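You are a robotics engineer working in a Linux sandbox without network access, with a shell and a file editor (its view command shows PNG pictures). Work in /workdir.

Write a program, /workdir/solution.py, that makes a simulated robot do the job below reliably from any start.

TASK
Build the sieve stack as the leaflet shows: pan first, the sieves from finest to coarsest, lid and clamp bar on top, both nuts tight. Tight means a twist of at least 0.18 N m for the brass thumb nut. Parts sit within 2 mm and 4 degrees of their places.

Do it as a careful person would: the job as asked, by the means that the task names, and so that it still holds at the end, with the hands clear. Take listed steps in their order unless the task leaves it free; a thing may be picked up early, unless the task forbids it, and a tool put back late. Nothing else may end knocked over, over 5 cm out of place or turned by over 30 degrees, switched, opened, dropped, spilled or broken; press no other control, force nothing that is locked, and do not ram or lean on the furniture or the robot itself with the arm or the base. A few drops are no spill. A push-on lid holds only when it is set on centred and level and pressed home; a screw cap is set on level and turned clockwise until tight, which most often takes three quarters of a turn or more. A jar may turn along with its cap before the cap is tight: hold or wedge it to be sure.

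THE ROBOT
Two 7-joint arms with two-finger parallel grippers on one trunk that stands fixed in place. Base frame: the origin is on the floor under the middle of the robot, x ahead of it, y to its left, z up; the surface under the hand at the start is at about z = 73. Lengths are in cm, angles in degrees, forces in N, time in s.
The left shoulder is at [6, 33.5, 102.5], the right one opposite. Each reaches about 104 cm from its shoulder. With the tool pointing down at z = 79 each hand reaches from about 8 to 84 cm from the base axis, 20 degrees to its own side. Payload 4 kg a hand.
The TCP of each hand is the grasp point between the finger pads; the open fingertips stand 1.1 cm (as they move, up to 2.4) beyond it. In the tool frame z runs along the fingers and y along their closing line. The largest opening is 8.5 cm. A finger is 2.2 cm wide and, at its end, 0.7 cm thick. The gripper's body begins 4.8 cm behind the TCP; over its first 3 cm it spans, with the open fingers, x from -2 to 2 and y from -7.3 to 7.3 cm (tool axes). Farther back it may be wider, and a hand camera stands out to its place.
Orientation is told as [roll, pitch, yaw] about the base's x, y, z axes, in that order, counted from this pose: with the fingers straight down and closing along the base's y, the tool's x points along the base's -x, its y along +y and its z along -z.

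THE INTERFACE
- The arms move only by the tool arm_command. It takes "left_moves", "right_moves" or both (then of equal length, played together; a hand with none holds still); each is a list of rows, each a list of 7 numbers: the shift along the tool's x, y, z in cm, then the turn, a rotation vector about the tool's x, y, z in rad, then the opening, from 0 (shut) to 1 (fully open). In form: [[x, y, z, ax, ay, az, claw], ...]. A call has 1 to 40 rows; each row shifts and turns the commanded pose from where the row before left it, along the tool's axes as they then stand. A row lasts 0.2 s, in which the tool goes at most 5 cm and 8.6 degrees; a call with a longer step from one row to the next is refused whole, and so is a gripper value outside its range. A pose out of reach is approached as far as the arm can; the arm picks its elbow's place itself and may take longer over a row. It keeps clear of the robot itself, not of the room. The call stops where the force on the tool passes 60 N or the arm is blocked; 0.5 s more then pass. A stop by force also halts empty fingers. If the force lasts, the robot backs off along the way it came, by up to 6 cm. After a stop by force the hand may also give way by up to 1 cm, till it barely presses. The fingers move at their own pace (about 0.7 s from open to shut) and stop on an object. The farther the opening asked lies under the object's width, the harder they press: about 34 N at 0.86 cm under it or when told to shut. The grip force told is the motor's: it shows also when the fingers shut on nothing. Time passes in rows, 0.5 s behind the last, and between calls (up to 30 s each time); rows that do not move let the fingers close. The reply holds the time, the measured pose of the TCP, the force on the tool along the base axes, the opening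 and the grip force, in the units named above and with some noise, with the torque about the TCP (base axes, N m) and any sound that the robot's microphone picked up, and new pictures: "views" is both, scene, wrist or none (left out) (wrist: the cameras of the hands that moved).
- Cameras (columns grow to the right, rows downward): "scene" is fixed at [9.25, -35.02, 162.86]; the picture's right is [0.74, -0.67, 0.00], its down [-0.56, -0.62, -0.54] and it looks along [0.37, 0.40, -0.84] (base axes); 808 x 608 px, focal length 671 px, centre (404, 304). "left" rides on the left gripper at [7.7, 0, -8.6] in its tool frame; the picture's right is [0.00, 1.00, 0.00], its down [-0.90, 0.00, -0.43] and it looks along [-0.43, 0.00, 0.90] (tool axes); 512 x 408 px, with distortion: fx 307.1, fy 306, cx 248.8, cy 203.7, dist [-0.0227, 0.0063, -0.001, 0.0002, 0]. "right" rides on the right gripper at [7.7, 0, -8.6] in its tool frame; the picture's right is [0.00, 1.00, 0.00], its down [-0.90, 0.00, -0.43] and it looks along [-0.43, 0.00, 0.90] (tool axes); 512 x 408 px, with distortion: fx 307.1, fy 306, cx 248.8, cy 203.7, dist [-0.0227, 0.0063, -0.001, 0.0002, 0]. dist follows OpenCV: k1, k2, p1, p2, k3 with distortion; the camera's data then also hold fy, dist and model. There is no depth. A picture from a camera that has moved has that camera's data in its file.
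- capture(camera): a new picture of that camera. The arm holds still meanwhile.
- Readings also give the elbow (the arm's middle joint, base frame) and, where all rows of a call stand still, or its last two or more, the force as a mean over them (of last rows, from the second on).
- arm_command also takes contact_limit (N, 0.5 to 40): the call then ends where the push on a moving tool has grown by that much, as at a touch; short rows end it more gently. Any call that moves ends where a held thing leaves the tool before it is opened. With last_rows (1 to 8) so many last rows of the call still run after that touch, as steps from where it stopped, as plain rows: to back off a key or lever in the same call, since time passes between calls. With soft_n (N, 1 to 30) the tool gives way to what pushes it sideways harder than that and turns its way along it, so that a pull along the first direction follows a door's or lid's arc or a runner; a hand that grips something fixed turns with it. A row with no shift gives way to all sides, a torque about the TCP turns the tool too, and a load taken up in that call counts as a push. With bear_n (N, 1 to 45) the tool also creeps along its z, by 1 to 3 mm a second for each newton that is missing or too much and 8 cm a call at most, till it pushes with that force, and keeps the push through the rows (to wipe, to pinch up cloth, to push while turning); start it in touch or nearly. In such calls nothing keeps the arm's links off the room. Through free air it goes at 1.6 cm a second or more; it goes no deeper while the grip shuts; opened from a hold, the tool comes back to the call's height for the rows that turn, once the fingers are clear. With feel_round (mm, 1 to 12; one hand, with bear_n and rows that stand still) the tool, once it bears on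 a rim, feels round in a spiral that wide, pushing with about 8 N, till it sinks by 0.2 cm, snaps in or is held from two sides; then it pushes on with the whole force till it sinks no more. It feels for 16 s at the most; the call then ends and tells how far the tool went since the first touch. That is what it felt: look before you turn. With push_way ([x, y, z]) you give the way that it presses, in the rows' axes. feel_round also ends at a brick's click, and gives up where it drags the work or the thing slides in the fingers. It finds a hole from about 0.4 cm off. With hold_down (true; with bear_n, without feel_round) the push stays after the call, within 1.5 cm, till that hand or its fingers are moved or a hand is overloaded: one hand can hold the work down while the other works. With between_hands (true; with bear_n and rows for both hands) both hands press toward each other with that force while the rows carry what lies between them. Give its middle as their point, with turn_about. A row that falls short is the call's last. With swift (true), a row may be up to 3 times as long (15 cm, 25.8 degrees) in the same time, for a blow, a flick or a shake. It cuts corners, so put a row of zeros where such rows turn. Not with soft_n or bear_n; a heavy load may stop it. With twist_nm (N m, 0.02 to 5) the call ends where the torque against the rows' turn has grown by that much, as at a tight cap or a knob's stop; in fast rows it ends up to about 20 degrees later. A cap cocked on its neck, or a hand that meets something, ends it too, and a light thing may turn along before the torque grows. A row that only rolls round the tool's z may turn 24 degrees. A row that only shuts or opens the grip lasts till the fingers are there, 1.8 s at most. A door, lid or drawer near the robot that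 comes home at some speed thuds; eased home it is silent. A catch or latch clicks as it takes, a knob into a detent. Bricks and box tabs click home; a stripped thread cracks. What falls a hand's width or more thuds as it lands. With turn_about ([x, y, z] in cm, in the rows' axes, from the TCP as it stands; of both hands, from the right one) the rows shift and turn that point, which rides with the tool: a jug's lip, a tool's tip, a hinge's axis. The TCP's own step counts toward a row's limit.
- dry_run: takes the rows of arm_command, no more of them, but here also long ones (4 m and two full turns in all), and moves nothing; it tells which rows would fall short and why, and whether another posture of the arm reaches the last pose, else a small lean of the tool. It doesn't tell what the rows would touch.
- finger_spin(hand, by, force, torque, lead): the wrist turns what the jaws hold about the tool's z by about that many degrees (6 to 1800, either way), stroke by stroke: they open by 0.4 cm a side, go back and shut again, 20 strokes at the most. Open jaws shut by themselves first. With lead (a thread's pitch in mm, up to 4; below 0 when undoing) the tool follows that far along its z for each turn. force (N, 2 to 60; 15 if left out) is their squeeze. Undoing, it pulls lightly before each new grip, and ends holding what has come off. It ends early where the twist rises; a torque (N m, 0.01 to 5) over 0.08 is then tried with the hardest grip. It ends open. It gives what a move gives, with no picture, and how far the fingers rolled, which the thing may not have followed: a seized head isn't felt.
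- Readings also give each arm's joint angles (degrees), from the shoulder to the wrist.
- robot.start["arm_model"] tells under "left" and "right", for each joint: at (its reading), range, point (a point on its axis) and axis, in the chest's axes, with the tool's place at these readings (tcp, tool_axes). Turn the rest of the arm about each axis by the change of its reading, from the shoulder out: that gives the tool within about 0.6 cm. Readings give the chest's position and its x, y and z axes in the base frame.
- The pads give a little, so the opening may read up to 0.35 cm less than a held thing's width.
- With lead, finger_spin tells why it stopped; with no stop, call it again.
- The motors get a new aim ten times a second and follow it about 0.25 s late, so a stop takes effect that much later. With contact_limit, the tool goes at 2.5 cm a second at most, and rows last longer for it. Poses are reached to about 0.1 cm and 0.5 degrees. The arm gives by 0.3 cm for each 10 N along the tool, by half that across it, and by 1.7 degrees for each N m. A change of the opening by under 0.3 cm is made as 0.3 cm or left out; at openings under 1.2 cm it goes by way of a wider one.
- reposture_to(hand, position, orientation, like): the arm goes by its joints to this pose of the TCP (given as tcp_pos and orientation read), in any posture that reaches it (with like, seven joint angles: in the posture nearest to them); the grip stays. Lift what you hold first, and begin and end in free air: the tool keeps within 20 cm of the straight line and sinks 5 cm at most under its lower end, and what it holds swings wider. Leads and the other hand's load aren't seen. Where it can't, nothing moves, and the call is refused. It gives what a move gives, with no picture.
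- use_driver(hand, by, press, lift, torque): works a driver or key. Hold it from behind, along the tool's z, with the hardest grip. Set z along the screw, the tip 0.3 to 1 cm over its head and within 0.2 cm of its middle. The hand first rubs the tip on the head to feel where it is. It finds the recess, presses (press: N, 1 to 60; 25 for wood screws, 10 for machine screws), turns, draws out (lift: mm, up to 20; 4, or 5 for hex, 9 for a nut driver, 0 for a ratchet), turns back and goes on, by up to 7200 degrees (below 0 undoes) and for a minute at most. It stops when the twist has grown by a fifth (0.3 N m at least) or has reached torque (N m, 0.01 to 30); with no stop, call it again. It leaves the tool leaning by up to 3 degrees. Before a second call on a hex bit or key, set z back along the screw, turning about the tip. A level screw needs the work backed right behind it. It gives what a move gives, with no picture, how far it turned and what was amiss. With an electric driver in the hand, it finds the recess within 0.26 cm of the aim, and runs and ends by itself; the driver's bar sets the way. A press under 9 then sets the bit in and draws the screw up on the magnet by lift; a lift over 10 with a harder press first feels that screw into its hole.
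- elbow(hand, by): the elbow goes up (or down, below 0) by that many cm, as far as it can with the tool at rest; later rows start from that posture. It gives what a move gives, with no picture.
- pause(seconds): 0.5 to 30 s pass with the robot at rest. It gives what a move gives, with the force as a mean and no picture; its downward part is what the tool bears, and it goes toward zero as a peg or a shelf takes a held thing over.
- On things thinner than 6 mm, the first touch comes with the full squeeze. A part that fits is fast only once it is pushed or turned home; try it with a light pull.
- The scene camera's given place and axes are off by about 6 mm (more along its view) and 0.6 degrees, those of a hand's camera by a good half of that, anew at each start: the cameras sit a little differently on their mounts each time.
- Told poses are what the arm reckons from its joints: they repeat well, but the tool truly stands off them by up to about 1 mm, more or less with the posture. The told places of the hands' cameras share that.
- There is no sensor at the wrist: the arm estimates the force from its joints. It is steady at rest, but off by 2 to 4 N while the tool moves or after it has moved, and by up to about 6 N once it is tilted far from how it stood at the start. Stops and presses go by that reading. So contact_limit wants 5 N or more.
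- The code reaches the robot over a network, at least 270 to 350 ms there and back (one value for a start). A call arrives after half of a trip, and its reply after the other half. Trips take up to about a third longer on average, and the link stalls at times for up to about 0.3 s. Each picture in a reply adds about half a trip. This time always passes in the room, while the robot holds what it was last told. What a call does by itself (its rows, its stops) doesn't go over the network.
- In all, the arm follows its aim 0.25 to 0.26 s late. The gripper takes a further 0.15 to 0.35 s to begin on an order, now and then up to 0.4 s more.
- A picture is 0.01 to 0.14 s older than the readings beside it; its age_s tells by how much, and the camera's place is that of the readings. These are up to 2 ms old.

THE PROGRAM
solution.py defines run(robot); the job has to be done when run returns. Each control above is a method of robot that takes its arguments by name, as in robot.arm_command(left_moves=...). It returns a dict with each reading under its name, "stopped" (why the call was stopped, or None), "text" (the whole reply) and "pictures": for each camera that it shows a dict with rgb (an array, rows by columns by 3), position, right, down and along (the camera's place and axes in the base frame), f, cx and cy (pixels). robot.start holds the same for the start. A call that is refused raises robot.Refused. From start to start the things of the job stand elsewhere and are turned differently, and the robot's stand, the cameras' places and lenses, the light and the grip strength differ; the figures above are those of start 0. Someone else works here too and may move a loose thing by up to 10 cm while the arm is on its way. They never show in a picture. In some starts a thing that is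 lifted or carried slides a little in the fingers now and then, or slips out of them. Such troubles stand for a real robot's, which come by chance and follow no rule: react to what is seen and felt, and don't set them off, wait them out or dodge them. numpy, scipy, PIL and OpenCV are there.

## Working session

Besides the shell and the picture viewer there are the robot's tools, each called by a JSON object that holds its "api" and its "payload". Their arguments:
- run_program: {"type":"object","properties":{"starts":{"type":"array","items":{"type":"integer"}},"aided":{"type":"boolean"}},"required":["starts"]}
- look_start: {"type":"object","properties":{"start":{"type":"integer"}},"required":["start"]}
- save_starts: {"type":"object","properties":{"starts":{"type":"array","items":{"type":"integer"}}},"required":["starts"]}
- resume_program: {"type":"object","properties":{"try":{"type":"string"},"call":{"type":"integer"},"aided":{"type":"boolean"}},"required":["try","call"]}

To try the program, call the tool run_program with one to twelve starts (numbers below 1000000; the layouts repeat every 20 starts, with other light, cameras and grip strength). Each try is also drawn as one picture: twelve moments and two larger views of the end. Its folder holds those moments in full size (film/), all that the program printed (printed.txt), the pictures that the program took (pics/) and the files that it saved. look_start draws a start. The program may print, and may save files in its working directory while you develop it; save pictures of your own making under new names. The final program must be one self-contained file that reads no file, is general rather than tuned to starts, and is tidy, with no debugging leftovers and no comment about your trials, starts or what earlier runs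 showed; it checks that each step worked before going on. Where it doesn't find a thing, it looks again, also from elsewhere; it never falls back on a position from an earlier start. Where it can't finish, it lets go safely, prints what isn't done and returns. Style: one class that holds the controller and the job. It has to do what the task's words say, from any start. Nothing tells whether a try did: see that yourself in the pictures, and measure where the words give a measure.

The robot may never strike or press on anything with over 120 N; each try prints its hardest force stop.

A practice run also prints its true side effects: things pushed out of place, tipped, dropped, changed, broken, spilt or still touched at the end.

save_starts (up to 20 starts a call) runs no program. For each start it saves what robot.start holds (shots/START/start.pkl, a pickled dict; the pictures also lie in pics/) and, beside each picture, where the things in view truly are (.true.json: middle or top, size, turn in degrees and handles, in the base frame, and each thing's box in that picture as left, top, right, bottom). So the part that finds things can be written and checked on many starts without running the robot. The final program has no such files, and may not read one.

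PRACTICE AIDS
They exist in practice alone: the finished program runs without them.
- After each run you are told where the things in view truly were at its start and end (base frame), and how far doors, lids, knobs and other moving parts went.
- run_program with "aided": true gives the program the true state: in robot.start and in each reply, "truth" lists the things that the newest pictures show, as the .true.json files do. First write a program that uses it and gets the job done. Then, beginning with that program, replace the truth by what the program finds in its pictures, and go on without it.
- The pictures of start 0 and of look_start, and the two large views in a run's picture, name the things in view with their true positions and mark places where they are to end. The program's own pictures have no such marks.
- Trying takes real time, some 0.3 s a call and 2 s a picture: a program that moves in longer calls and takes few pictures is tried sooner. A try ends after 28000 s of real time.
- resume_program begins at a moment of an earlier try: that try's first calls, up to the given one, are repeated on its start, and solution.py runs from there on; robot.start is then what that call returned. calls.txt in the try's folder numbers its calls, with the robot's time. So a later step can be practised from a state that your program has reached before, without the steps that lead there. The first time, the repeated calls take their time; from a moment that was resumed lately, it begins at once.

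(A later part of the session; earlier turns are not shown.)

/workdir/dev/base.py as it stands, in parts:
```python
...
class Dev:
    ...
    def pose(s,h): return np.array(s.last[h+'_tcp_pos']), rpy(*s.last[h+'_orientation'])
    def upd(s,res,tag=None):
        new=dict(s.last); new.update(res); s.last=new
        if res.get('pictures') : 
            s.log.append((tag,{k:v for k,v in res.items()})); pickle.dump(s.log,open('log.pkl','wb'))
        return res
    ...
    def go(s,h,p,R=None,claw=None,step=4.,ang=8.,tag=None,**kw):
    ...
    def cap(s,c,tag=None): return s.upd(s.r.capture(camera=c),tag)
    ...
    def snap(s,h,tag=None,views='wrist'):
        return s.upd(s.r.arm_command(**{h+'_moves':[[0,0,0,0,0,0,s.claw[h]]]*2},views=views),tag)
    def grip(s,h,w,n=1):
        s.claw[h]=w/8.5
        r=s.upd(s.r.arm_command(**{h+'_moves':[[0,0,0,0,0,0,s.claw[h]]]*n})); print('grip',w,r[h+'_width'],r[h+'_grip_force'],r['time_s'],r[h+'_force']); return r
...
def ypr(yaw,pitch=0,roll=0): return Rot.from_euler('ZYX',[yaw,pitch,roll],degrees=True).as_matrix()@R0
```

```bash
cd /workdir; grep -A4 -E '^OFFSET|^push' runs/004_start8/printed.txt | grep -E 'OFFSET|push|dz|TRUTH' | sed 's/q \[.*\] //; s/(right hand).*//; s/(left hand).*//; s/, (.grader base.*//' | cut -c1-170 | paste - - - - | sed 's/OFFSET//; s/push//; s/TRUTH//; s/\t/ /g' | cut -c1-260; grep -B1 -A1 'settle' runs/004_start8/printed.txt | sed 's/F \[.*//' | head -24
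```

```text
 bottom pan (0, 0.3)  right t 28.6 err [0.02 0.   1.35] [0.1 0.1 0. ] F [-1.7, -0.8, 3.5] w 0.43 26.5 stopped in row 9     dz 0.549999999999983  [('bottom pan', [53.4, 4.4, 77.9], 63.0, 0)
 bottom pan (0, 0.2)  right t 37.2 err [0.11 0.01 1.36] [ 0.6 -0.2 -0. ] F [1.9, -0.6, 2.5] w 0.43 27.0 stopped in row 9     dz 0.5599999999999881  [('bottom pan', [53.4, 4.3, 77.9], 63.0, 0)
 bottom pan (0, 0.12)  right t 42.6 err [ 0.04 -0.05  1.24] [-0.1 -0.2 -0.2] F [0.1, -3.0, 0.1] w 0.43 26.3 stopped in row 9     dz 0.4399999999999835  [('bottom pan', [53.5, 4.2, 77.8], 62.0, 0)
 bottom pan (0.2, 0)  right t 50.8 err [ 0.   -0.02  0.81] [ 0.   0.  -0.2] F [0.1, -3.0, 1.9] w 0.43 27.0 stopped in row 12     dz 0.009999999999990905  [('bottom pan', [53.6, 4.1, 77.3], 62.0, 0)
 bottom pan (-0.2, 0)  right t 59.8 err [0.1  0.05 1.36] [ 0.   0.  -0.3] F [0.6, -2.4, 1.9] w 0.43 26.6 stopped in row 10     dz 0.5599999999999881  [('bottom pan', [53.3, 4.2, 77.9], 62.0, 0)
 bottom pan (0, 0)  right t 69.0 err [ 0.04 -0.04  0.78] [-0.1 -0.4  0.2] F [-0.4, 1.4, 2.4] w 0.43 26.4 stopped in row 12     dz -0.020000000000010232  [('bottom pan', [53.4, 4.1, 77.3], 63.0, 0)
 finest sieve (0, 0.3)  left t 108.8 err [ 0.04 -0.07  0.55] [-0.2 -0.   0.2] F [0.7, -0.8, 1.4] w 0.43 26.4 stopped in row 13     dz -0.2500000000000142  [('finest sieve', [53.4, 4.2, 79.9], -88.0, 0)
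 finest sieve (0, 0.2)  left t 118.4 err [-0.01 -0.02  0.57] [-0.2 -0.   0.3] F [-0.3, -0.1, 0.9] w 0.43 26.5 stopped in row 13     dz -0.23000000000000398  [('finest sieve', [53.4, 4.1, 79.9], -87.0, 0)
 finest sieve (0, 0.12)  left t 125.0 err [ 0.   -0.06  0.59] [-0.1  0.1 -0.2] F [-0.5, 0.7, 1.5] w 0.43 25.7 stopped in row 13     dz -0.21000000000000796  [('finest sieve', [53.4, 4.0, 79.9], -88.0, 0)
 finest sieve (0.2, 0)  left t 132.7 err [0.01 0.   0.6 ] [-0.1 -0.   0.3] F [-1.3, 0.8, 0.4] w 0.43 26.5 stopped in row 14     dz -0.20000000000000284  [('finest sieve', [53.6, 3.9, 79.9], -88.0, 0)
 finest sieve (-0.2, 0)  left t 142.3 err [0.07 0.   0.59] [ 0.1 -0.6  0.3] F [1.6, 1.8, 2.0] w 0.43 26.7 stopped in row 13     dz -0.21000000000000796  [('finest sieve', [53.3, 4.0, 79.9], -88.0, 1)
 finest sieve (0, 0)  left t 152.2 err [-0.01  0.05  0.57] [-0.3 -0.3  0.1] F [-0.7, -1.2, 0.7] w 0.43 27.1 stopped in row 14     dz -0.23000000000000398  [('finest sieve', [53.4, 4.0, 79.9], -87.0, 0)
 fine sieve (0, 0)  right t 187.2 err [0.06 0.01 0.54] [-0.1 -0.  -0. ] F [-0.1, -0.9, 1.9] w 0.43 26.3 stopped in row 14     dz -0.2600000000000051  [('fine sieve', [53.5, 4.0, 82.6], 22.0, 0)
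 medium sieve (0, 0)  left t 224.6 err [ 0.03 -0.03  0.4 ] [-0.1  0.1  0.3] F [0.4, 0.2, 2.6] w 0.4 26.2 stopped in row 14     dz -0.4000000000000057  [('medium sieve', [53.4, 4.0, 85.3], -60.0, 0)
 coarse sieve (0, 0)  left t 264.1 err [0.03 0.04 0.3 ] [0.2 0.1 0. ] F [-1.1, 0.5, 3.1] w 0.43 26.7 None    dz -0.5000000000000142  [('coarse sieve', [53.4, 4.0, 88.0], 3.0, 0)
 right t 301.4 err [ 0.02 -0.01  0.06] [0.  0.  0.1] F [-1.0, -0.5, 2.1] w 0.0 21.9 None    dz -0.7400000000000091  
 right t 31.5 err [ 0.02 -0.04  0.01] [-0.4 -0.  -0. ] 
  settle right t 32.5 err [-0.07 -0.01 -0.03] [ 0.3 -0.1 -0. ] 
  settle right t 33.5 err [-0.01  0.05 -0.01] [-0.4  0.2 -0. ] 
  settle right t 34.5 err [ 0.03 -0.02  0.06] [ 0.3  0.  -0. ] 
push right t 37.2 err [0.11 0.01 1.36] [ 0.6 -0.2 -0. ] 
--
 right t 45.5 err [-0.1   0.05 -0.09] [ 0.4  0.2 -0.1] 
  settle right t 46.5 err [0.11 0.05 0.02] [-0.1 -0.1 -0.2] 
  settle right t 47.6 err [ 0.    0.   -0.01] [-0.1 -0.   0.4] 
push right t 50.8 err [ 0.   -0.02  0.81] [ 0.   0.  -0.2] 
--
 right t 54.0 err [-0.01 -0.03 -0.08] [-0.1  0.1 -0.1] 
  settle right t 55.0 err [0.03 0.02 0.06] [ 0.1 -0.2  0.2] 
  settle right t 56.0 err [-0.09 -0.04  0.01] [ 0.1 -0.1  0.2] 
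  settle right t 57.0 err [ 0.02  0.01 -0.04] [-0.2  0.4 -0.3] 
push right t 59.8 err [0.1  0.05 1.36] [ 0.   0.  -0.3] 
--
 right t 62.7 err [-0.05 -0.02  0.01] [0.  0.  0.2] 
  settle right t 63.8 err [-0.05  0.   -0.02] [0.  0.  0.2] 
  settle right t 64.8 err [ 0.03  0.03 -0.05] [ 0.1  0.1 -0.1] 
  settle right t 65.8 err [0.   0.   0.07] [ 0.1  0.1 -0.3] 
push right t 69.0 err [ 0.04 -0.04  0.78] [-0.1 -0.4  0.2] 
--
 left t 102.3 err [-0.02  0.06 -0.05] [0.  0.  0.3] 
```

```bash
cd /workdir
sed -n '176,184p' runs/004_start8/calls.txt; cat > dev/e4.py <<'EOF'
def tr(d,h,name):
    r=d.cap('scene'); print('TRUTH',[(t['name'],t['centre'],t['yaw'],t['tilt']) for t in r['truth'] if t['name'] in name]); return r['truth']
def raw(d,h,rows,**k):
    r=d.upd(d.r.arm_command(**{h+'_moves':[list(map(float,x))+[d.claw[h]] for x in rows]},**k))
    print('  raw',r['time_s'],r[h+'_tcp_pos'],r[h+'_orientation'],r[h+'_force'],r['stopped']); return r
def run(robot):
    robot.start.update(robot.pause(seconds=.5))
    d=Dev(robot)
    B={'right':np.array([53.51,4.10]),'left':np.array([53.53,4.02])}
    home={'left':[38,38,100],'right':[38,-32,100]}
    h='right'
    for k in range(4): raw(d,h,[[0]*6])
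    for k in range(3):
        raw(d,h,[[0,0,1,0,0,0]]*3); raw(d,h,[[0]*6]); raw(d,h,[[0,0,-1,0,0,0]]*3+[[0]*6]*4)
    for k in range(5): raw(d,h,[[.03,0,0,0,0,0]])
    R=ypr(-90); d.grip(h,5); d.go(h,[58,-16,100],R); d.go(h,[58,-16,90],R)
    T={t['name']:t for t in tr(d,h,['sieve lid'])+d.snap(h)['truth']}
    c=T['sieve lid']['centre']; p=np.array([c[0],c[1],77.5])
    d.go(h,p+[0,0,5],R); d.go(h,p,R,step=1.5)
    d.grip(h,0); d.go(h,p+[0,0,6],R,step=2); d.snap(h,'held')
    g=np.array([*B[h],89.0+3.5])
    d.go(h,[p[0],p[1],100],R); d.go(h,[g[0],g[1],100],R); d.go(h,g+[0,0,1.5],R,step=2);  d.snap(h,'hover')
    d.go(h,g-[0,0,.8],R,step=.15,contact_limit=7,tag='push'); print('   dz',d.pose(h)[0][2]-g[2]); d.snap(h,'pushed')
    d.grip(h,5); d.go(h,g+[0,0,6],R,step=2); d.snap(h,'released'); d.go(h,home[h],R); T={t['name']:t for t in tr(d,h,['sieve lid','clamp bar'])}
    h='left'; c=T['clamp bar']['centre']; R=ypr(T['clamp bar']['yaw']+180); p=np.array([c[0],c[1],74+2.55])
    d.grip(h,5); d.go(h,[c[0]-4,c[1]+10,100],R); d.go(h,p+[0,0,8],R); d.snap(h,'pre'); d.go(h,p,R,step=1.5)
    d.grip(h,0); d.go(h,p+[0,0,6],R,step=2); d.snap(h,'held')
    R=ypr(90); g=np.array([*B[h],91.4+2.55])
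    d.go(h,[p[0]-3,p[1]+3,99],R); d.go(h,[g[0],g[1],99],R); d.go(h,g+[0,0,3.2],R,step=2);  d.snap(h,'hover')
    for off in [(0,.3),(.2,0),(0,.15),(0,-.15),(-.1,0),(0,0)]:
        o=np.array([*off,0]); print('OFFSET',off)
        d.go(h,g+[0,0,3.0]+(d.pose(h)[0]-g)*[1,1,0],R,step=1); d.go(h,g+o+[0,0,3.0],R,step=1)
        d.go(h,g+o-[0,0,.8],R,step=.2,contact_limit=7,tag='push'); print('   dz',d.pose(h)[0][2]-g[2]); d.snap(h,'pushed'); tr(d,h,['clamp bar','grader base'])
    d.grip(h,5); d.go(h,g+[0,0,6],R,step=2); d.snap(h,'released'); tr(d,h,['clamp bar','grader base'])
EOF
cat dev/base.py dev/e4.py > solution.py
```

```text
176 274.7 s capture
177 277.0 s arm_command
178 279.4 s arm_command
179 281.2 s arm_command
180 282.8 s arm_command
181 284.7 s arm_command
182 286.3 s arm_command
183 287.5 s arm_command
184 289.7 s arm_command
```

{"api": "resume_program", "payload": {"try": "004_start8", "call": 176, "aided": true}}

```text
start 8: the program ran to its end; ended at 404 s after 86 calls; force stops 0; side effects: none; picture: runs/005_start8/film.png
truly, at the start (base frame, cm): bottom pan middle [46.6, -11.7, 75.7], turned 63.0 degrees; finest sieve middle [62.0, 25.0, 75.7], turned -86.0 degrees; fine sieve middle [50.6, -31.8, 75.7], turned 22.0 degrees; medium sieve middle [47.6, 37.5, 75.7], turned -58.0 degrees; coarse sieve middle [45.3, 20.6, 75.7], turned 4.0 degrees; sieve lid middle [61.9, -16.8, 75.2], turned -73.0 degrees; clamp bar middle [68.1, 5.9, 74.6], turned -70.0 degrees; brass thumb nut middle [66.8, 37.9, 75.0], turned -31.0 degrees; brass thumb nut middle [63.3, -31.6, 75.0], turned 90.0 degrees; grader base middle [53.5, 4.0, 83.9], turned -90.0 degrees; sieves board middle [56.5, 4.0, 73.5], turned -90.0 degrees
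truly, at the end (base frame, cm): bottom pan middle [53.5, 4.0, 77.2], turned 62.0 degrees; finest sieve middle [53.4, 4.0, 79.9], turned -87.0 degrees; fine sieve middle [53.4, 4.0, 82.6], turned 22.0 degrees; medium sieve middle [53.4, 4.0, 85.3], turned -60.0 degrees; coarse sieve middle [53.4, 4.0, 88.0], turned 3.0 degrees; sieve lid middle [60.0, -10.2, 75.2], turned -71.0 degrees; clamp bar middle [53.5, 4.0, 92.1], turned -90.0 degrees; brass thumb nut middle [66.8, 37.9, 75.0], turned -31.0 degrees; brass thumb nut middle [63.3, -31.6, 75.0], turned 90.0 degrees; grader base middle [53.5, 4.0, 83.9], turned -90.0 degrees; sieves board middle [56.5, 4.0, 73.5], turned -90.0 degrees; sieve stack leaflet middle [88.7, 6.8, 86.3], turned -103.0 degrees
TRUTH [('clamp bar', [53.5, 4.1, 92.2], -90.0, 1), ('grader base', [53.5, 4.0, 83.9], -90.0, 0)]
OFFSET (0, -0.15)
 left t 376.8 err [ 0.03  0.16 -0.02] [ 0.4 -0.2 -0. ] F [-0.9, 0.6, -3.0] w 2.59 29.6 q [19.8, 38.9, -22.4, 67.7, 14.7, 76.1, 48.8] None
 left t 377.8 err [ 0.03  0.01 -0.04] [-0.2  0.   0. ] F [0.3, 1.4, -1.3] w 2.59 29.2 q [19.8, 39.2, -22.6, 67.4, 14.3, 76.0, 48.8] None
push left t 380.0 err [-0.01 -0.08  3.21] [-0.6 -0.2 -0.1] F [0.5, 0.4, -0.5] w 2.59 29.7 q [19.6, 39.1, -22.7, 68.6, 14.3, 74.5, 48.8] stopped in row 7 (left hand): the force on the tool changed by as much as was asked; the commanded pose now lies on the row's line, as far along as the tool got
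   dz 2.4099999999999966
TRUTH [('clamp bar', [53.5, 3.8, 94.5], -90.0, 1), ('grader base', [53.5, 4.0, 83.9], -90.0, 0)]
OFFSET (-0.1, 0)
 left t 382.9 err [ 0.    0.01 -0.04] [-0.1  0.  -0.1] F [0.0, 0.4, -3.7] w 2.59 29.9 q [20.0, 39.2, -22.6, 67.3, 14.4, 76.1, 48.8] None
 left t 383.9 err [ 0.   -0.03  0.08] [ 0.4 -0.1 -0. ] F [-0.5, 0.7, -2.6] w 2.59 29.8 q [20.2, 39.0, -22.4, 67.4, 14.6, 76.3, 48.6] None
push left t 388.2 err [ 0.03 -0.03  0.98] [-0.  -0.1  0. ] F [-0.4, 0.9, 1.7] w 2.59 30.1 q [19.8, 40.2, -22.2, 70.9, 15.0, 71.6, 48.1] stopped in row 18 (left hand): the force on the tool changed by as much as was asked; the commanded pose now lies on the row's line, as far along as the tool got
   dz 0.1799999999999926
TRUTH [('clamp bar', [53.4, 4.0, 92.2], -90.0, 1), ('grader base', [53.5, 4.0, 83.9], -90.0, 0)]
OFFSET (0, 0)
 left t 391.5 err [-0.02  0.05  0.04] [ 0.1 -0.1 -0. ] F [0.9, 1.6, -2.9] w 2.59 29.5 q [19.9, 38.9, -22.5, 67.8, 14.5, 76.0, 48.7] None
 left t 392.5 err [ 0.03  0.01 -0.03] [-0.1  0.3 -0. ] F [0.1, 1.7, -1.7] w 2.59 30.1 q [19.6, 39.2, -22.6, 67.3, 14.2, 76.3, 49.0] None
push left t 396.8 err [ 0.06 -0.04  0.95] [-0.1 -0.1  0. ] F [-0.3, -0.3, 1.4] w 2.59 29.9 q [19.7, 40.3, -22.2, 70.7, 14.9, 71.6, 48.3] stopped in row 17 (left hand): the force on the tool changed by as much as was asked; the commanded pose now lies on the row's line, as far along as the tool got
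   dz 0.14999999999999147
TRUTH [('clamp bar', [53.5, 4.0, 92.2], -90.0, 0), ('grader base', [53.5, 4.0, 83.9], -90.0, 0)]
grip 5 5.0 0.2 400.2 [0.2, -0.3, 0.6]
 left t 401.6 err [0.02 0.01 0.07] [-0.2 -0.2  0. ] F [-0.6, -0.7, -2.0] w 5.0 0.0 q [20.0, 37.8, -22.7, 63.9, 13.9, 80.5, 49.5] None
TRUTH [('clamp bar', [53.5, 4.0, 92.1], -90.0, 0), ('grader base', [53.5, 4.0, 83.9], -90.0, 0)]
```

```bash
cd /workdir; sed 's/q \[.*\] //; s/(right hand).*//; s/(left hand).*//' runs/005_start8/printed.txt | head -62 | cut -c1-150 | grep -v '^ left t\|^ right t'
```

```text
  raw 277.9 [37.88, -31.9, 100.27] [-0.1, 0.0, -90.1] [0.1, -2.8, 1.2] None
  raw 278.9 [37.88, -31.9, 100.26] [-0.1, 0.0, -90.1] [0.1, -2.8, 1.3] None
  raw 280.0 [37.88, -31.9, 100.26] [-0.1, 0.0, -90.1] [0.0, -2.8, 1.2] None
  raw 281.0 [37.88, -31.9, 100.26] [-0.1, 0.0, -90.1] [0.0, -2.8, 1.3] None
  raw 282.4 [37.83, -31.89, 97.21] [-0.2, 0.0, -90.1] [-0.5, -1.2, 2.6] None
  raw 283.4 [37.85, -31.89, 97.25] [-0.1, 0.0, -90.1] [-0.4, -1.2, 2.6] None
  raw 285.6 [37.81, -31.91, 100.22] [-0.1, 0.0, -90.1] [-0.9, -0.9, 0.9] None
  raw 287.1 [37.83, -31.92, 97.23] [-0.2, 0.0, -90.1] [0.8, -2.8, 2.1] None
  raw 288.1 [37.84, -31.91, 97.27] [-0.1, 0.0, -90.1] [0.8, -2.9, 1.9] None
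  raw 290.4 [37.82, -31.88, 100.22] [-0.1, 0.0, -90.1] [-0.6, -0.9, 0.0] None
  raw 291.8 [37.88, -31.9, 97.21] [-0.2, 0.0, -90.1] [-1.1, -0.8, 0.9] None
  raw 292.8 [37.89, -31.9, 97.24] [-0.1, 0.0, -90.1] [-1.2, -0.8, 0.8] None
  raw 295.0 [37.83, -31.89, 100.23] [-0.1, 0.0, -90.1] [-0.2, -1.7, 0.2] None
  raw 296.1 [37.83, -31.89, 100.23] [-0.1, 0.0, -90.1] [-0.1, -1.7, 0.2] None
  raw 297.1 [37.83, -31.89, 100.23] [-0.1, 0.0, -90.1] [0.0, -1.6, 0.2] None
  raw 298.1 [37.9, -31.85, 100.23] [-0.1, 0.0, -90.0] [-0.5, -1.2, 0.5] None
  raw 299.1 [37.85, -31.75, 100.23] [-0.1, 0.0, -90.1] [0.3, -2.2, 0.1] None
  raw 300.1 [37.86, -31.76, 100.23] [-0.1, 0.0, -90.1] [0.3, -2.2, 0.2] None
grip 5 5.0 0.0 301.6 [0.3, -2.2, 0.2]
TRUTH [('sieve lid', [61.9, -16.8, 75.2], -73.0, 0)]
grip 0 0.0 21.7 312.0 [-1.1, -1.7, 1.4]
push right t 325.4 err [-0.01  0.02 -0.07] [-0.1  0.1  0.2] F [0.7, -2.4, 3.0] w 0.0 21.5 None
   dz -0.8700000000000045
grip 5 5.04 0.2 328.7 [0.7, -2.4, 3.0]
TRUTH [('sieve lid', [60.0, -10.2, 75.2], -71.0, 0), ('clamp bar', [68.1, 5.9, 74.6], -70.0, 0)]
grip 5 5.0 0.2 336.6 [0.0, -0.4, -1.5]
grip 0 2.59 29.9 346.1 [-0.1, 1.5, -0.7]
OFFSET (0, 0.3)
push left t 359.4 err [ 0.02 -0.03  3.22] [-0.3 -0.2 -0.1] F [-0.2, 0.2, 0.5] w 2.59 29.7 stopped in row 6 
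   dz 2.4200000000000017
TRUTH [('clamp bar', [53.5, 4.3, 94.5], -90.0, 1), ('grader base', [53.5, 4.0, 83.9], -90.0, 0)]
OFFSET (0.2, 0)
push left t 365.4 err [-0.04 -0.03  3.05] [0.4 0.3 0. ] F [-1.6, 0.7, 0.8] w 2.59 29.5 stopped in row 6 
   dz 2.25
TRUTH [('clamp bar', [53.6, 4.0, 94.4], -90.0, 1), ('grader base', [53.5, 4.0, 83.9], -90.0, 0)]
OFFSET (0, 0.15)
push left t 373.5 err [ 0.03 -0.06  0.94] [-0.3  0.   0. ] F [-2.2, -1.2, 0.4] w 2.59 29.6 stopped in row 17 
   dz 0.14000000000000057
TRUTH [('clamp bar', [53.5, 4.1, 92.2], -90.0, 1), ('grader base', [53.5, 4.0, 83.9], -90.0, 0)]
```

```bash
cd /workdir
tail -2 runs/005_start8/calls.txt; cat > dev/e5.py <<'EOF'
def tr(d,h,name):
    r=d.cap('scene'); print('TRUTH',[(t['name'],t['centre'],t['yaw'],t['tilt']) for t in r['truth'] if t['name'] in name and t['centre'][2]>80]); return r['truth']
def spin(d,h,**k):
    r=d.upd(d.r.finger_spin(hand=h,**k)); print('SPIN',k,{a:b for a,b in r.items() if a not in('text','truth','pictures') and not a.startswith('chest') and not a.startswith('right' if h=='left' else 'left')}); d.claw[h]=r[h+'_width']/8.5; tr(d,h,['brass thumb nut','grader base'])
def run(robot):
    robot.start.update(robot.pause(seconds=.5))
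    d=Dev(robot)
    B={'right':np.array([53.51,4.10]),'left':np.array([53.53,4.02])}
    home={'left':[38,38,100],'right':[38,-32,100]}
    for h,sg,c in(('left',1,[66.8,37.9]),('right',-1,[63.3,-31.6])):
        R=ypr(sg*100); p=np.array([*c,76.8])
        d.grip(h,5); d.go(h,[c[0]-5,c[1],100],R); d.go(h,p+[0,0,8],R); d.snap(h,'pre'); d.go(h,p,R,step=1.5); d.snap(h,'at')
        d.grip(h,0); d.go(h,p+[0,0,6],R,step=2); d.snap(h,'held')
        g=np.array([B[h][0],B[h][1]+sg*6.4,93.8+2.8])
        d.go(h,[p[0]-5,p[1],100],R); d.go(h,[g[0],g[1],100],R); d.snap(h,'hover')
        for off in ([(0,.3),(.2,0),(0,.12),(0,-.15)] if h=='left' else [])+[(0,0)]:
            o=np.array([*off,0]); print('OFFSET',off)
            d.go(h,g+o+[0,0,.6],R,step=1)
            d.go(h,g+o-[0,0,1.2],R,step=.15,contact_limit=6,tag='push'); print('   dz',d.pose(h)[0][2]-g[2]); d.snap(h,'pushed'); tr(d,h,['brass thumb nut'])
        if h=='left':
            for k in range(3): spin(d,h,by=360,lead=1.25,torque=.25)
            d.snap(h,'spun')
        for k in range(3): spin(d,h,by=1800,lead=1.25,torque=.25)
        d.snap(h,'spun')
        d.grip(h,5); d.go(h,g+[0,0,4],step=2); d.snap(h,'released'); d.go(h,home[h],R)
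EOF
cat dev/base.py dev/e5.py > solution.py
```

```text
261 402.9 s arm_command
262 403.4 s capture
```

{"api": "resume_program", "payload": {"try": "005_start8", "call": 262, "aided": true}}

```text
start 8: the program ran to its end; ended at 906 s after 78 calls; force stops 0; side effects: none; picture: runs/006_start8/film.png
truly, at the start (base frame, cm): bottom pan middle [46.6, -11.7, 75.7], turned 63.0 degrees; finest sieve middle [62.0, 25.0, 75.7], turned -86.0 degrees; fine sieve middle [50.6, -31.8, 75.7], turned 22.0 degrees; medium sieve middle [47.6, 37.5, 75.7], turned -58.0 degrees; coarse sieve middle [45.3, 20.6, 75.7], turned 4.0 degrees; sieve lid middle [61.9, -16.8, 75.2], turned -73.0 degrees; clamp bar middle [68.1, 5.9, 74.6], turned -70.0 degrees; brass thumb nut middle [66.8, 37.9, 75.0], turned -31.0 degrees; brass thumb nut middle [63.3, -31.6, 75.0], turned 90.0 degrees; grader base middle [53.5, 4.0, 83.9], turned -90.0 degrees; sieves board middle [56.5, 4.0, 73.5], turned -90.0 degrees
truly, at the end (base frame, cm): bottom pan middle [53.4, 4.0, 77.2], turned 62.0 degrees; finest sieve middle [53.4, 4.0, 79.9], turned -87.0 degrees; fine sieve middle [53.4, 4.0, 82.6], turned 22.0 degrees; medium sieve middle [53.4, 4.0, 85.3], turned -60.0 degrees; coarse sieve middle [53.4, 4.0, 88.0], turned 4.0 degrees; sieve lid middle [60.0, -10.2, 75.2], turned -71.0 degrees; clamp bar middle [53.4, 4.0, 92.1], turned -90.0 degrees; brass thumb nut middle [53.4, 10.4, 93.7], turned -52.0 degrees; grader base middle [53.5, 4.0, 83.9], turned -90.0 degrees
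ce on the tool changed by as much as was asked; the commanded pose now lies on the row's line, as far along as the tool got
   dz -0.28000000000000114
TRUTH [('brass thumb nut', [53.4, 10.4, 93.7], -52.0, 0), ('brass thumb nut', [53.5, -2.4, 94.5], 91.0, 0)]
SPIN {'by': 1800, 'lead': 1.25, 'torque': 0.25} {'stopped': None, 'time_s': 778.5, 'right_tcp_pos': [53.56, -2.29, 96.01], 'right_orientation': [0.5, 0.0, 29.6], 'right_force': [-2.7, 0.6, 0.8], 'right_mean force': [-2.67, 0.56, 0.78], 'right_wrist_torque': [-0.11, -0.4, 0.09], 'right_width': 4.61, 'right_grip_force': 0.0, 'right_joint angles': [48.2, 40.6, 31.5, 67.6, -20.9, 77.2, -168.8], 'right_elbow': [24.91, -12.81, 134.18], 'fingers rolled': 950.0, 'strokes': 6}
TRUTH [('brass thumb nut', [53.4, 10.4, 93.7], -52.0, 0), ('brass thumb nut', [53.5, -2.4, 94.1], -136.0, 0), ('grader base', [53.5, 4.0, 83.9], -90.0, 0)]
SPIN {'by': 1800, 'lead': 1.25, 'torque': 0.25} {'stopped': None, 'time_s': 840.0, 'right_tcp_pos': [53.52, -2.26, 95.79], 'right_orientation': [-0.3, -0.4, 29.3], 'right_force': [0.3, -0.9, 1.8], 'right_mean force': [0.27, -0.91, 1.81], 'right_wrist_torque': [0.08, 0.15, -0.06], 'right_width': 4.48, 'right_grip_force': 0.1, 'right_joint angles': [49.8, 40.7, 33.6, 68.5, -21.6, 76.4, -168.7], 'right_elbow': [24.4, -12.2, 134.09], 'fingers rolled': 720.0, 'strokes': 5}
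TRUTH [('brass thumb nut', [53.4, 10.4, 93.7], -52.0, 0), ('brass thumb nut', [53.5, -2.4, 93.9], -136.0, 0), ('grader base', [53.5, 4.0, 83.9], -90.0, 0)]
SPIN {'by': 1800, 'lead': 1.25, 'torque': 0.25} {'stopped': 'the twist at the wrist rose to the torque asked for', 'time_s': 895.5, 'right_tcp_pos': [53.52, -2.27, 95.69], 'right_orientation': [0.2, 0.0, 119.3], 'right_force': [-1.2, -1.5, 0.5], 'right_mean force': [-1.4, -1.51, 0.43], 'right_wrist_torque': [0.24, -0.16, -0.04], 'right_width': 4.52, 'right_grip_force': 0.0, 'right_joint angles': [39.3, 39.0, 12.7, 67.3, -8.2, 74.7, -87.8], 'right_elbow': [26.9, -16.61, 135.1], 'fingers rolled': 501.0, 'strokes': 5}
TRUTH [('brass thumb nut', [53.4, 10.4, 93.7], -52.0, 0), ('brass thumb nut', [53.5, -2.4, 93.7], 74.0, 0), ('grader base', [53.5, 4.0, 83.9], -90.0, 0)]
grip 5 5.0 0.2 898.6 [-1.2, -1.5, 0.5]
 right t 900.0 err [ 0.06 -0.06  0.01] [-0.  -0.1  0. ] F [-2.1, -2.0, -1.0] w 5.0 0.0 q [39.0, 37.4, 13.0, 61.0, -7.8, 82.5, -88.3] None
 right t 906.1 err [0.09 0.02 0.09] [-0.  -0.2  0.4] F [0.5, 0.1, -0.3] w 5.0 0.0 q [-3.0, 5.0, -5.0, 110.2, 0.6, 64.6, 78.1] None
```

```bash
cd /workdir; grep -E 'OFFSET|push|dz|TRUTH|SPIN|grip 0' runs/006_start8/printed.txt | sed "s/q \[.*\] stopped.*//; s/'left_mean force.*'left_wrist/'wrist/; s/'left_elbow': \[[^]]*\]//; s/left_//g; s/, (.grader base.*//; s/brass thumb //g" | head -40 | cut -c1-420
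```

```text
grip 0 3.01 29.2 417.4 [-0.2, -0.1, 1.3]
OFFSET (0, 0.3)
push left t 430.0 err [0.04 0.01 1.18] [-0.1 -0.   0. ] F [-1.1, 0.9, 1.9] w 3.01 30.0 
   dz -0.01999999999999602
TRUTH [('nut', [53.5, 10.8, 94.8], -31.0, 1)]
OFFSET (0.2, 0)
push left t 435.4 err [-0.04 -0.02  1.07] [-0.1 -0.   0. ] F [-0.6, -0.1, 1.7] w 3.01 29.5 
   dz -0.12999999999999545
TRUTH [('nut', [53.6, 10.5, 94.7], -31.0, 1)]
OFFSET (0, 0.12)
push left t 440.9 err [-0.04 -0.09  1.02] [-0.  -0.4  0. ] F [1.5, -1.9, -0.6] w 2.95 29.9 
   dz -0.1799999999999926
TRUTH [('nut', [53.4, 10.6, 94.7], -33.0, 0)]
OFFSET (0, -0.15)
push left t 446.2 err [0.06 0.07 1.  ] [-0.1  0.1 -0. ] F [0.9, 0.2, 0.8] w 2.95 29.6 
   dz -0.19999999999998863
TRUTH [('nut', [53.5, 10.4, 94.7], -33.0, 0)]
OFFSET (0, 0)
push left t 452.2 err [-0.01  0.01  0.82] [-0.1 -0.   0. ] F [0.9, 0.5, 1.7] w 2.95 29.7 
   dz -0.37999999999999545
TRUTH [('nut', [53.5, 10.4, 94.5], -33.0, 0)]
SPIN {'by': 360, 'lead': 1.25, 'torque': 0.25} {'stopped': None, 'time_s': 487.7, 'tcp_pos': [53.51, 10.41, 96.15], 'orientation': [-0.2, -0.1, 99.5], 'force': [-0.4, 0.4, -1.3], 'wrist_torque': [0.11, 0.07, -0.1], 'width': 4.48, 'grip_force': 0.1, 'joint angles': [14.3, 34.7, -19.4, 76.1, 11.7, 71.0, 46.1], , 'fingers rolled': 360.0, 'strokes': 4}
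TRUTH [('nut', [53.5, 10.4, 94.4], -34.0, 0)
SPIN {'by': 360, 'lead': 1.25, 'torque': 0.25} {'stopped': None, 'time_s': 522.2, 'tcp_pos': [53.48, 10.48, 96.0], 'orientation': [-0.4, 0.0, 99.8], 'force': [-1.6, 0.2, -0.7], 'wrist_torque': [0.12, -0.29, -0.08], 'width': 4.48, 'grip_force': 0.1, 'joint angles': [14.6, 34.5, -18.9, 76.7, 11.5, 70.3, 46.0], , 'fingers rolled': 360.0, 'strokes': 4}
TRUTH [('nut', [53.5, 10.4, 94.2], -34.0, 0)
SPIN {'by': 360, 'lead': 1.25, 'torque': 0.25} {'stopped': None, 'time_s': 556.3, 'tcp_pos': [53.46, 10.46, 95.87], 'orientation': [-0.9, 0.0, 99.4], 'force': [-1.1, -0.1, -0.2], 'wrist_torque': [0.01, -0.12, 0.03], 'width': 4.48, 'grip_force': 0.1, 'joint angles': [14.8, 34.2, -18.6, 77.4, 11.7, 69.5, 46.2], , 'fingers rolled': 360.0, 'strokes': 4}
TRUTH [('nut', [53.5, 10.4, 94.1], -35.0, 0)
SPIN {'by': 1800, 'lead': 1.25, 'torque': 0.25} {'stopped': None, 'time_s': 624.3, 'tcp_pos': [53.53, 10.4, 95.47], 'orientation': [1.0, -0.7, -40.9], 'force': [-0.6, 0.1, 0.0], 'wrist_torque': [0.21, -0.12, -0.11], 'width': 4.48, 'grip_force': 0.0, 'joint angles': [-1.4, 42.9, -52.3, 77.1, 34.8, 75.6, 169.3], , 'fingers rolled': 860.0, 'strokes': 6}
TRUTH [('nut', [53.4, 10.4, 93.8], -176.0, 0)
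SPIN {'by': 1800, 'lead': 1.25, 'torque': 0.25} {'stopped': 'the twist at the wrist rose to the torque asked for', 'time_s': 663.0, 'tcp_pos': [53.47, 10.42, 95.47], 'orientation': [-1.0, 0.6, 149.1], 'force': [0.1, 0.4, 0.1], 'wrist_torque': [0.15, 0.07, -0.12], 'width': 4.48, 'grip_force': 0.1, 'joint angles': [22.1, 33.2, -6.3, 78.1, 4.7, 68.3, 1.8], , 'fingers rolled': 219.0, 'strokes': 4}
TRUTH [('nut', [53.4, 10.4, 93.7], -47.0, 0)
SPIN {'by': 1800, 'lead': 1.25, 'torque': 0.25} {'stopped': 'the twist at the wrist rose to the torque asked for', 'time_s': 675.9, 'tcp_pos': [53.51, 10.41, 95.46], 'orientation': [-0.6, 0.6, 144.0], 'force': [-0.6, 0.7, 0.2], 'wrist_torque': [-0.08, 0.09, 0.05], 'width': 4.48, 'grip_force': 0.1, 'joint angles': [21.0, 33.4, -7.7, 77.9, 5.1, 68.3, 6.7], , 'fingers rolled': 1.0, 'strokes': 2}
TRUTH [('nut', [53.4, 10.4, 93.7], -52.0, 0)
grip 0 3.01 29.7 697.1 [-1.0, 0.1, -0.2]
OFFSET (0, 0)
push right t 710.0 err [ 0.03 -0.02  0.92] [-0.2 -0.2 -0.1] F [-1.0, -0.8, 2.3] w 3.01 29.8 
   dz -0.28000000000000114
TRUTH [('nut', [53.4, 10.4, 93.7], -52.0, 0), ('nut', [53.5, -2.4, 94.5], 91.0, 0)]
SPIN {'by': 1800, 'lead': 1.25, 'torque': 0.25} {'stopped': None, 'time_s': 778.5, 'right_tcp_pos': [53.56, -2.29, 96.01], 'right_orientation': [0.5, 0.0, 29.6], 'right_force': [-2.7, 0.6, 0.8], 'right_mean force': [-2.67, 0.56, 0.78], 'right_wrist_torque': [-0.11, -0.4, 0.09], 'right_width': 4.61, 'right_grip_force': 0.0, 'right_joint angles': [48.2, 40.6, 31.5, 67.6, -20.9, 77.2, -168.8], 'right_elbow': [24.91, -12
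TRUTH [('nut', [53.4, 10.4, 93.7], -52.0, 0), ('nut', [53.5, -2.4, 94.1], -136.0, 0)
```

```bash
cd /workdir
tail -4 runs/006_start8/calls.txt; cat > dev/e6.py <<'EOF'
def raw(d,h,rows,**k):
    r=d.upd(d.r.arm_command(**{h+'_moves':[list(map(float,x))+[d.claw[h]] for x in rows]},**k))
    print('  raw',r['time_s'],r[h+'_tcp_pos'],r[h+'_orientation'],r[h+'_force'],r[h+'_wrist_torque'],r[h+'_width'],r[h+'_grip_force'],r['stopped'],{k:v for k,v in r.items() if 'sound' in k or 'hear' in k}); return r
def nut(d):
    r=d.cap('scene'); print('     TRUTH',[(t['centre'],t['yaw'],t['tilt']) for t in r['truth'] if 'nut' in t['name'] and t['centre'][1]<4])
def run(robot):
    robot.start.update(robot.pause(seconds=.5))
    d=Dev(robot); h='right'; a=math.radians
    nut(d); d.grip(h,0); nut(d)
    for k in range(6): raw(d,h,[[0,0,0,0,0,a(-2)]]*3)
    nut(d)
    for k in range(26):
        r=raw(d,h,[[0,0,0,0,0,a(1.5)]]*3)
        if k%2: nut(d)
    print(r['text'])
EOF
cat dev/base.py dev/e6.py > solution.py
```

```text
337 898.6 s arm_command
338 900.0 s arm_command
339 901.3 s arm_command
340 906.1 s arm_command
```

{"api": "resume_program", "payload": {"try": "006_start8", "call": 337, "aided": true}}

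```text
start 8: the program ran to its end; ended at 956 s after 50 calls; force stops 0; side effects: sieve nut1 is still touched; picture: runs/007_start8/film.png
truly, at the start (base frame, cm): bottom pan middle [46.6, -11.7, 75.7], turned 63.0 degrees; finest sieve middle [62.0, 25.0, 75.7], turned -86.0 degrees; fine sieve middle [50.6, -31.8, 75.7], turned 22.0 degrees; medium sieve middle [47.6, 37.5, 75.7], turned -58.0 degrees; coarse sieve middle [45.3, 20.6, 75.7], turned 4.0 degrees; sieve lid middle [61.9, -16.8, 75.2], turned -73.0 degrees; clamp bar middle [68.1, 5.9, 74.6], turned -70.0 degrees; brass thumb nut middle [66.8, 37.9, 75.0], turned -31.0 degrees; brass thumb nut middle [63.3, -31.6, 75.0], turned 90.0 degrees; grader base middle [53.5, 4.0, 83.9], turned -90.0 degrees; sieves board middle [56.5, 4.0, 73.5], turned -90.0 degrees
truly, at the end (base frame, cm): bottom pan middle [53.5, 4.0, 77.2], turned 62.0 degrees; finest sieve middle [53.4, 4.0, 79.9], turned -87.0 degrees; fine sieve middle [53.4, 4.0, 82.6], turned 22.0 degrees; medium sieve middle [53.4, 4.0, 85.3], turned -60.0 degrees; coarse sieve middle [53.4, 4.0, 88.0], turned 4.0 degrees; sieve lid middle [60.0, -10.2, 75.2], turned -71.0 degrees; clamp bar middle [53.5, 4.0, 92.1], turned -90.0 degrees; brass thumb nut middle [53.5, 10.4, 93.7], turned -52.0 degrees; brass thumb nut middle [53.5, -2.4, 93.7], turned 67.0 degrees; grader base middle [53.5, 4.0, 83.9], turned -90.0 degrees; sieves board middle [56.5, 4.0, 73.5], turned -90.0 degrees; sieve stack leaflet middle [88.7, 6.8, 86.3], turned -103.0 degrees
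0.0, 97.4] [0.0, -2.0, 4.0] [0.15, 0.21, 0.22] 3.04 29.7 None {}
  raw 934.6 [53.53, -2.25, 95.68] [-0.1, 0.0, 92.9] [-0.9, -1.1, 1.1] [0.08, 0.02, 0.15] 3.04 30.3 None {}
     TRUTH [([53.5, -2.4, 93.7], 69.0, 0)]
  raw 936.5 [53.54, -2.28, 95.68] [0.2, 0.2, 88.1] [-2.2, -2.3, 3.4] [0.28, -0.21, 0.08] 3.01 29.7 None {}
  raw 937.9 [53.54, -2.27, 95.68] [0.0, 0.2, 84.0] [-1.8, -2.1, 3.0] [0.17, -0.14, 0.32] 2.95 30.1 None {}
     TRUTH [([53.5, -2.4, 93.7], 69.0, 0)]
  raw 940.6 [53.55, -2.21, 95.68] [0.0, 0.0, 79.6] [-1.3, 0.3, 1.4] [0.15, -0.13, 0.38] 3.01 29.9 None {}
  raw 942.0 [53.5, -2.34, 95.65] [0.2, -0.1, 75.3] [-4.4, -0.1, 0.8] [0.35, -0.28, 0.33] 3.04 30.0 None {}
     TRUTH [([53.5, -2.4, 93.7], 68.0, 0)]
  raw 943.9 [53.48, -2.39, 95.65] [0.1, 0.2, 70.3] [-5.1, -1.1, 1.8] [-0.04, -0.27, 0.29] 3.04 29.4 None {}
  raw 945.3 [53.51, -2.31, 95.65] [0.2, 0.4, 65.7] [-3.5, -1.1, 0.6] [0.01, -0.11, 0.15] 3.04 29.5 None {}
     TRUTH [([53.5, -2.4, 93.7], 68.0, 0)]
  raw 947.1 [53.48, -2.37, 95.65] [0.3, 0.2, 61.3] [-5.8, -1.6, 0.2] [0.12, -0.29, 0.11] 3.04 30.2 None {}
  raw 948.6 [53.48, -2.35, 95.66] [0.0, 0.5, 56.4] [-3.9, -1.2, 1.5] [0.05, 0.07, 0.01] 3.01 29.8 None {}
     TRUTH [([53.5, -2.4, 93.7], 68.0, 0)]
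  raw 950.5 [53.49, -2.33, 95.66] [0.0, 0.3, 52.7] [-3.0, -0.9, 1.2] [0.31, -0.01, 0.37] 2.95 29.7 None {}
  raw 952.1 [53.48, -2.34, 95.65] [0.1, 0.2, 48.3] [-6.2, 0.1, 1.6] [0.02, -0.15, 0.47] 3.01 29.6 None {}
     TRUTH [([53.5, -2.4, 93.7], 68.0, 0)]
  raw 954.0 [53.49, -2.34, 95.65] [0.3, 0.2, 43.9] [-2.6, 1.0, 2.3] [0.04, 0.02, 0.4] 3.04 29.2 None {}
  raw 955.4 [53.51, -2.31, 95.64] [0.2, 0.3, 39.2] [-2.9, 0.5, 1.3] [0.11, -0.04, 0.38] 3.04 30.1 None {}
     TRUTH [([53.5, -2.4, 93.7], 67.0, 0)]
time_s: 955.4
left_tcp_pos: [38.06, 37.99, 99.99]
left_orientation: [-0.1, -0.2, 100.1]
left_force: [-0.2, 0.0, -0.3]
left_wrist_torque: [0.16, 0.01, -0.04]
left_width: 5.0
left_grip_force: 0.1
left_joint angles: [-27.6, 6.3, -20.7, 109.3, 2.7, 64.6, 85.8]
left_elbow: [9.6, 35.61, 144.28]
right_tcp_pos: [53.51, -2.31, 95.64]
right_orientation: [0.2, 0.3, 39.2]
right_force: [-2.9, 0.5, 1.3]
right_wrist_torque: [0.11, -0.04, 0.38]
right_width: 3.04
right_grip_force: 30.1
right_joint angles: [48.4, 41.0, 31.5, 67.6, -20.7, 77.1, -159.4]
right_elbow: [25.01, -12.61, 134.0]
right joints allow a turn about the tool's z of: [30.0, -360.0]
chest position: [-0.01, 0.01, 102.48]
chest axes: [[1.0, 0.0, 0.0001], [0.0, 1.0, 0.0], [-0.0001, 0.0, 1.0]]
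```

```bash
cd /workdir; head -36 runs/007_start8/printed.txt | sed 's/ None {}//; s/raw [0-9.]* \[[^]]*\]//'
```

```text
     TRUTH [([53.5, -2.4, 93.7], 74.0, 0)]
grip 0 2.95 30.0 902.2 [-1.7, -1.4, 2.2]
     TRUTH [([53.5, -2.4, 93.7], 74.0, 0)]
   [0.1, 0.1, 125.2] [-0.6, -0.8, -0.8] [0.06, -0.12, -0.22] 2.95 29.7
   [0.1, 0.1, 131.5] [-0.4, -1.1, 2.1] [0.1, 0.05, -0.08] 2.95 29.9
   [0.2, 0.1, 137.6] [-2.0, -2.0, -0.4] [0.26, -0.15, -0.01] 2.95 30.1
   [0.2, 0.1, 143.5] [-1.6, -0.5, -0.2] [0.05, -0.08, 0.06] 2.95 29.2
   [0.2, 0.1, 149.4] [-1.4, -0.7, -0.5] [0.04, -0.04, 0.02] 2.95 29.3
   [0.2, 0.2, 155.3] [-2.0, -1.3, 0.9] [0.09, -0.14, 0.04] 2.95 30.0
     TRUTH [([53.5, -2.4, 93.7], 110.0, 0)]
   [0.2, 0.1, 151.2] [-1.9, -1.2, 0.1] [0.06, -0.13, 0.14] 2.95 29.6
   [0.2, 0.1, 146.8] [-0.7, -1.5, 0.7] [0.13, -0.02, 0.09] 2.95 29.5
     TRUTH [([53.5, -2.4, 93.7], 101.0, 0)]
   [0.2, 0.1, 142.1] [-2.0, -1.5, 1.5] [0.17, -0.17, 0.07] 2.95 30.0
   [0.2, 0.1, 137.8] [-3.6, -1.8, 0.0] [0.12, -0.37, 0.06] 2.95 30.1
     TRUTH [([53.5, -2.4, 93.7], 92.0, 0)]
   [0.3, 0.0, 133.2] [-0.8, -1.5, 1.2] [0.08, 0.03, 0.15] 2.95 29.8
   [0.3, 0.0, 128.6] [-0.5, -1.4, 1.3] [0.18, 0.09, 0.13] 2.95 30.3
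     TRUTH [([53.5, -2.4, 93.7], 83.0, 0)]
   [0.3, 0.0, 124.2] [-1.5, -2.4, 2.5] [0.15, 0.07, 0.25] 2.95 29.4
   [0.2, 0.0, 120.0] [-3.3, -1.9, 2.7] [0.17, -0.28, 0.34] 2.95 29.4
     TRUTH [([53.5, -2.4, 93.7], 75.0, 0)]
   [0.1, -0.1, 115.9] [-1.0, -3.7, 1.8] [0.32, -0.12, 0.44] 2.95 29.7
   [0.0, -0.2, 111.4] [-0.2, -2.4, 1.1] [0.24, -0.07, 0.48] 3.01 29.9
     TRUTH [([53.5, -2.4, 93.7], 69.0, 0)]
   [0.0, 0.1, 106.7] [-2.1, 0.3, 2.2] [-0.19, -0.24, 0.31] 3.04 29.6
   [0.1, 0.1, 101.8] [-1.9, -0.8, 2.6] [0.02, -0.15, 0.27] 3.04 29.8
     TRUTH [([53.5, -2.4, 93.7], 69.0, 0)]
   [0.0, 0.0, 97.4] [0.0, -2.0, 4.0] [0.15, 0.21, 0.22] 3.04 29.7
   [-0.1, 0.0, 92.9] [-0.9, -1.1, 1.1] [0.08, 0.02, 0.15] 3.04 30.3
     TRUTH [([53.5, -2.4, 93.7], 69.0, 0)]
   [0.2, 0.2, 88.1] [-2.2, -2.3, 3.4] [0.28, -0.21, 0.08] 3.01 29.7
   [0.0, 0.2, 84.0] [-1.8, -2.1, 3.0] [0.17, -0.14, 0.32] 2.95 30.1
     TRUTH [([53.5, -2.4, 93.7], 69.0, 0)]
   [0.0, 0.0, 79.6] [-1.3, 0.3, 1.4] [0.15, -0.13, 0.38] 3.01 29.9
   [0.2, -0.1, 75.3] [-4.4, -0.1, 0.8] [0.35, -0.28, 0.33] 3.04 30.0
```

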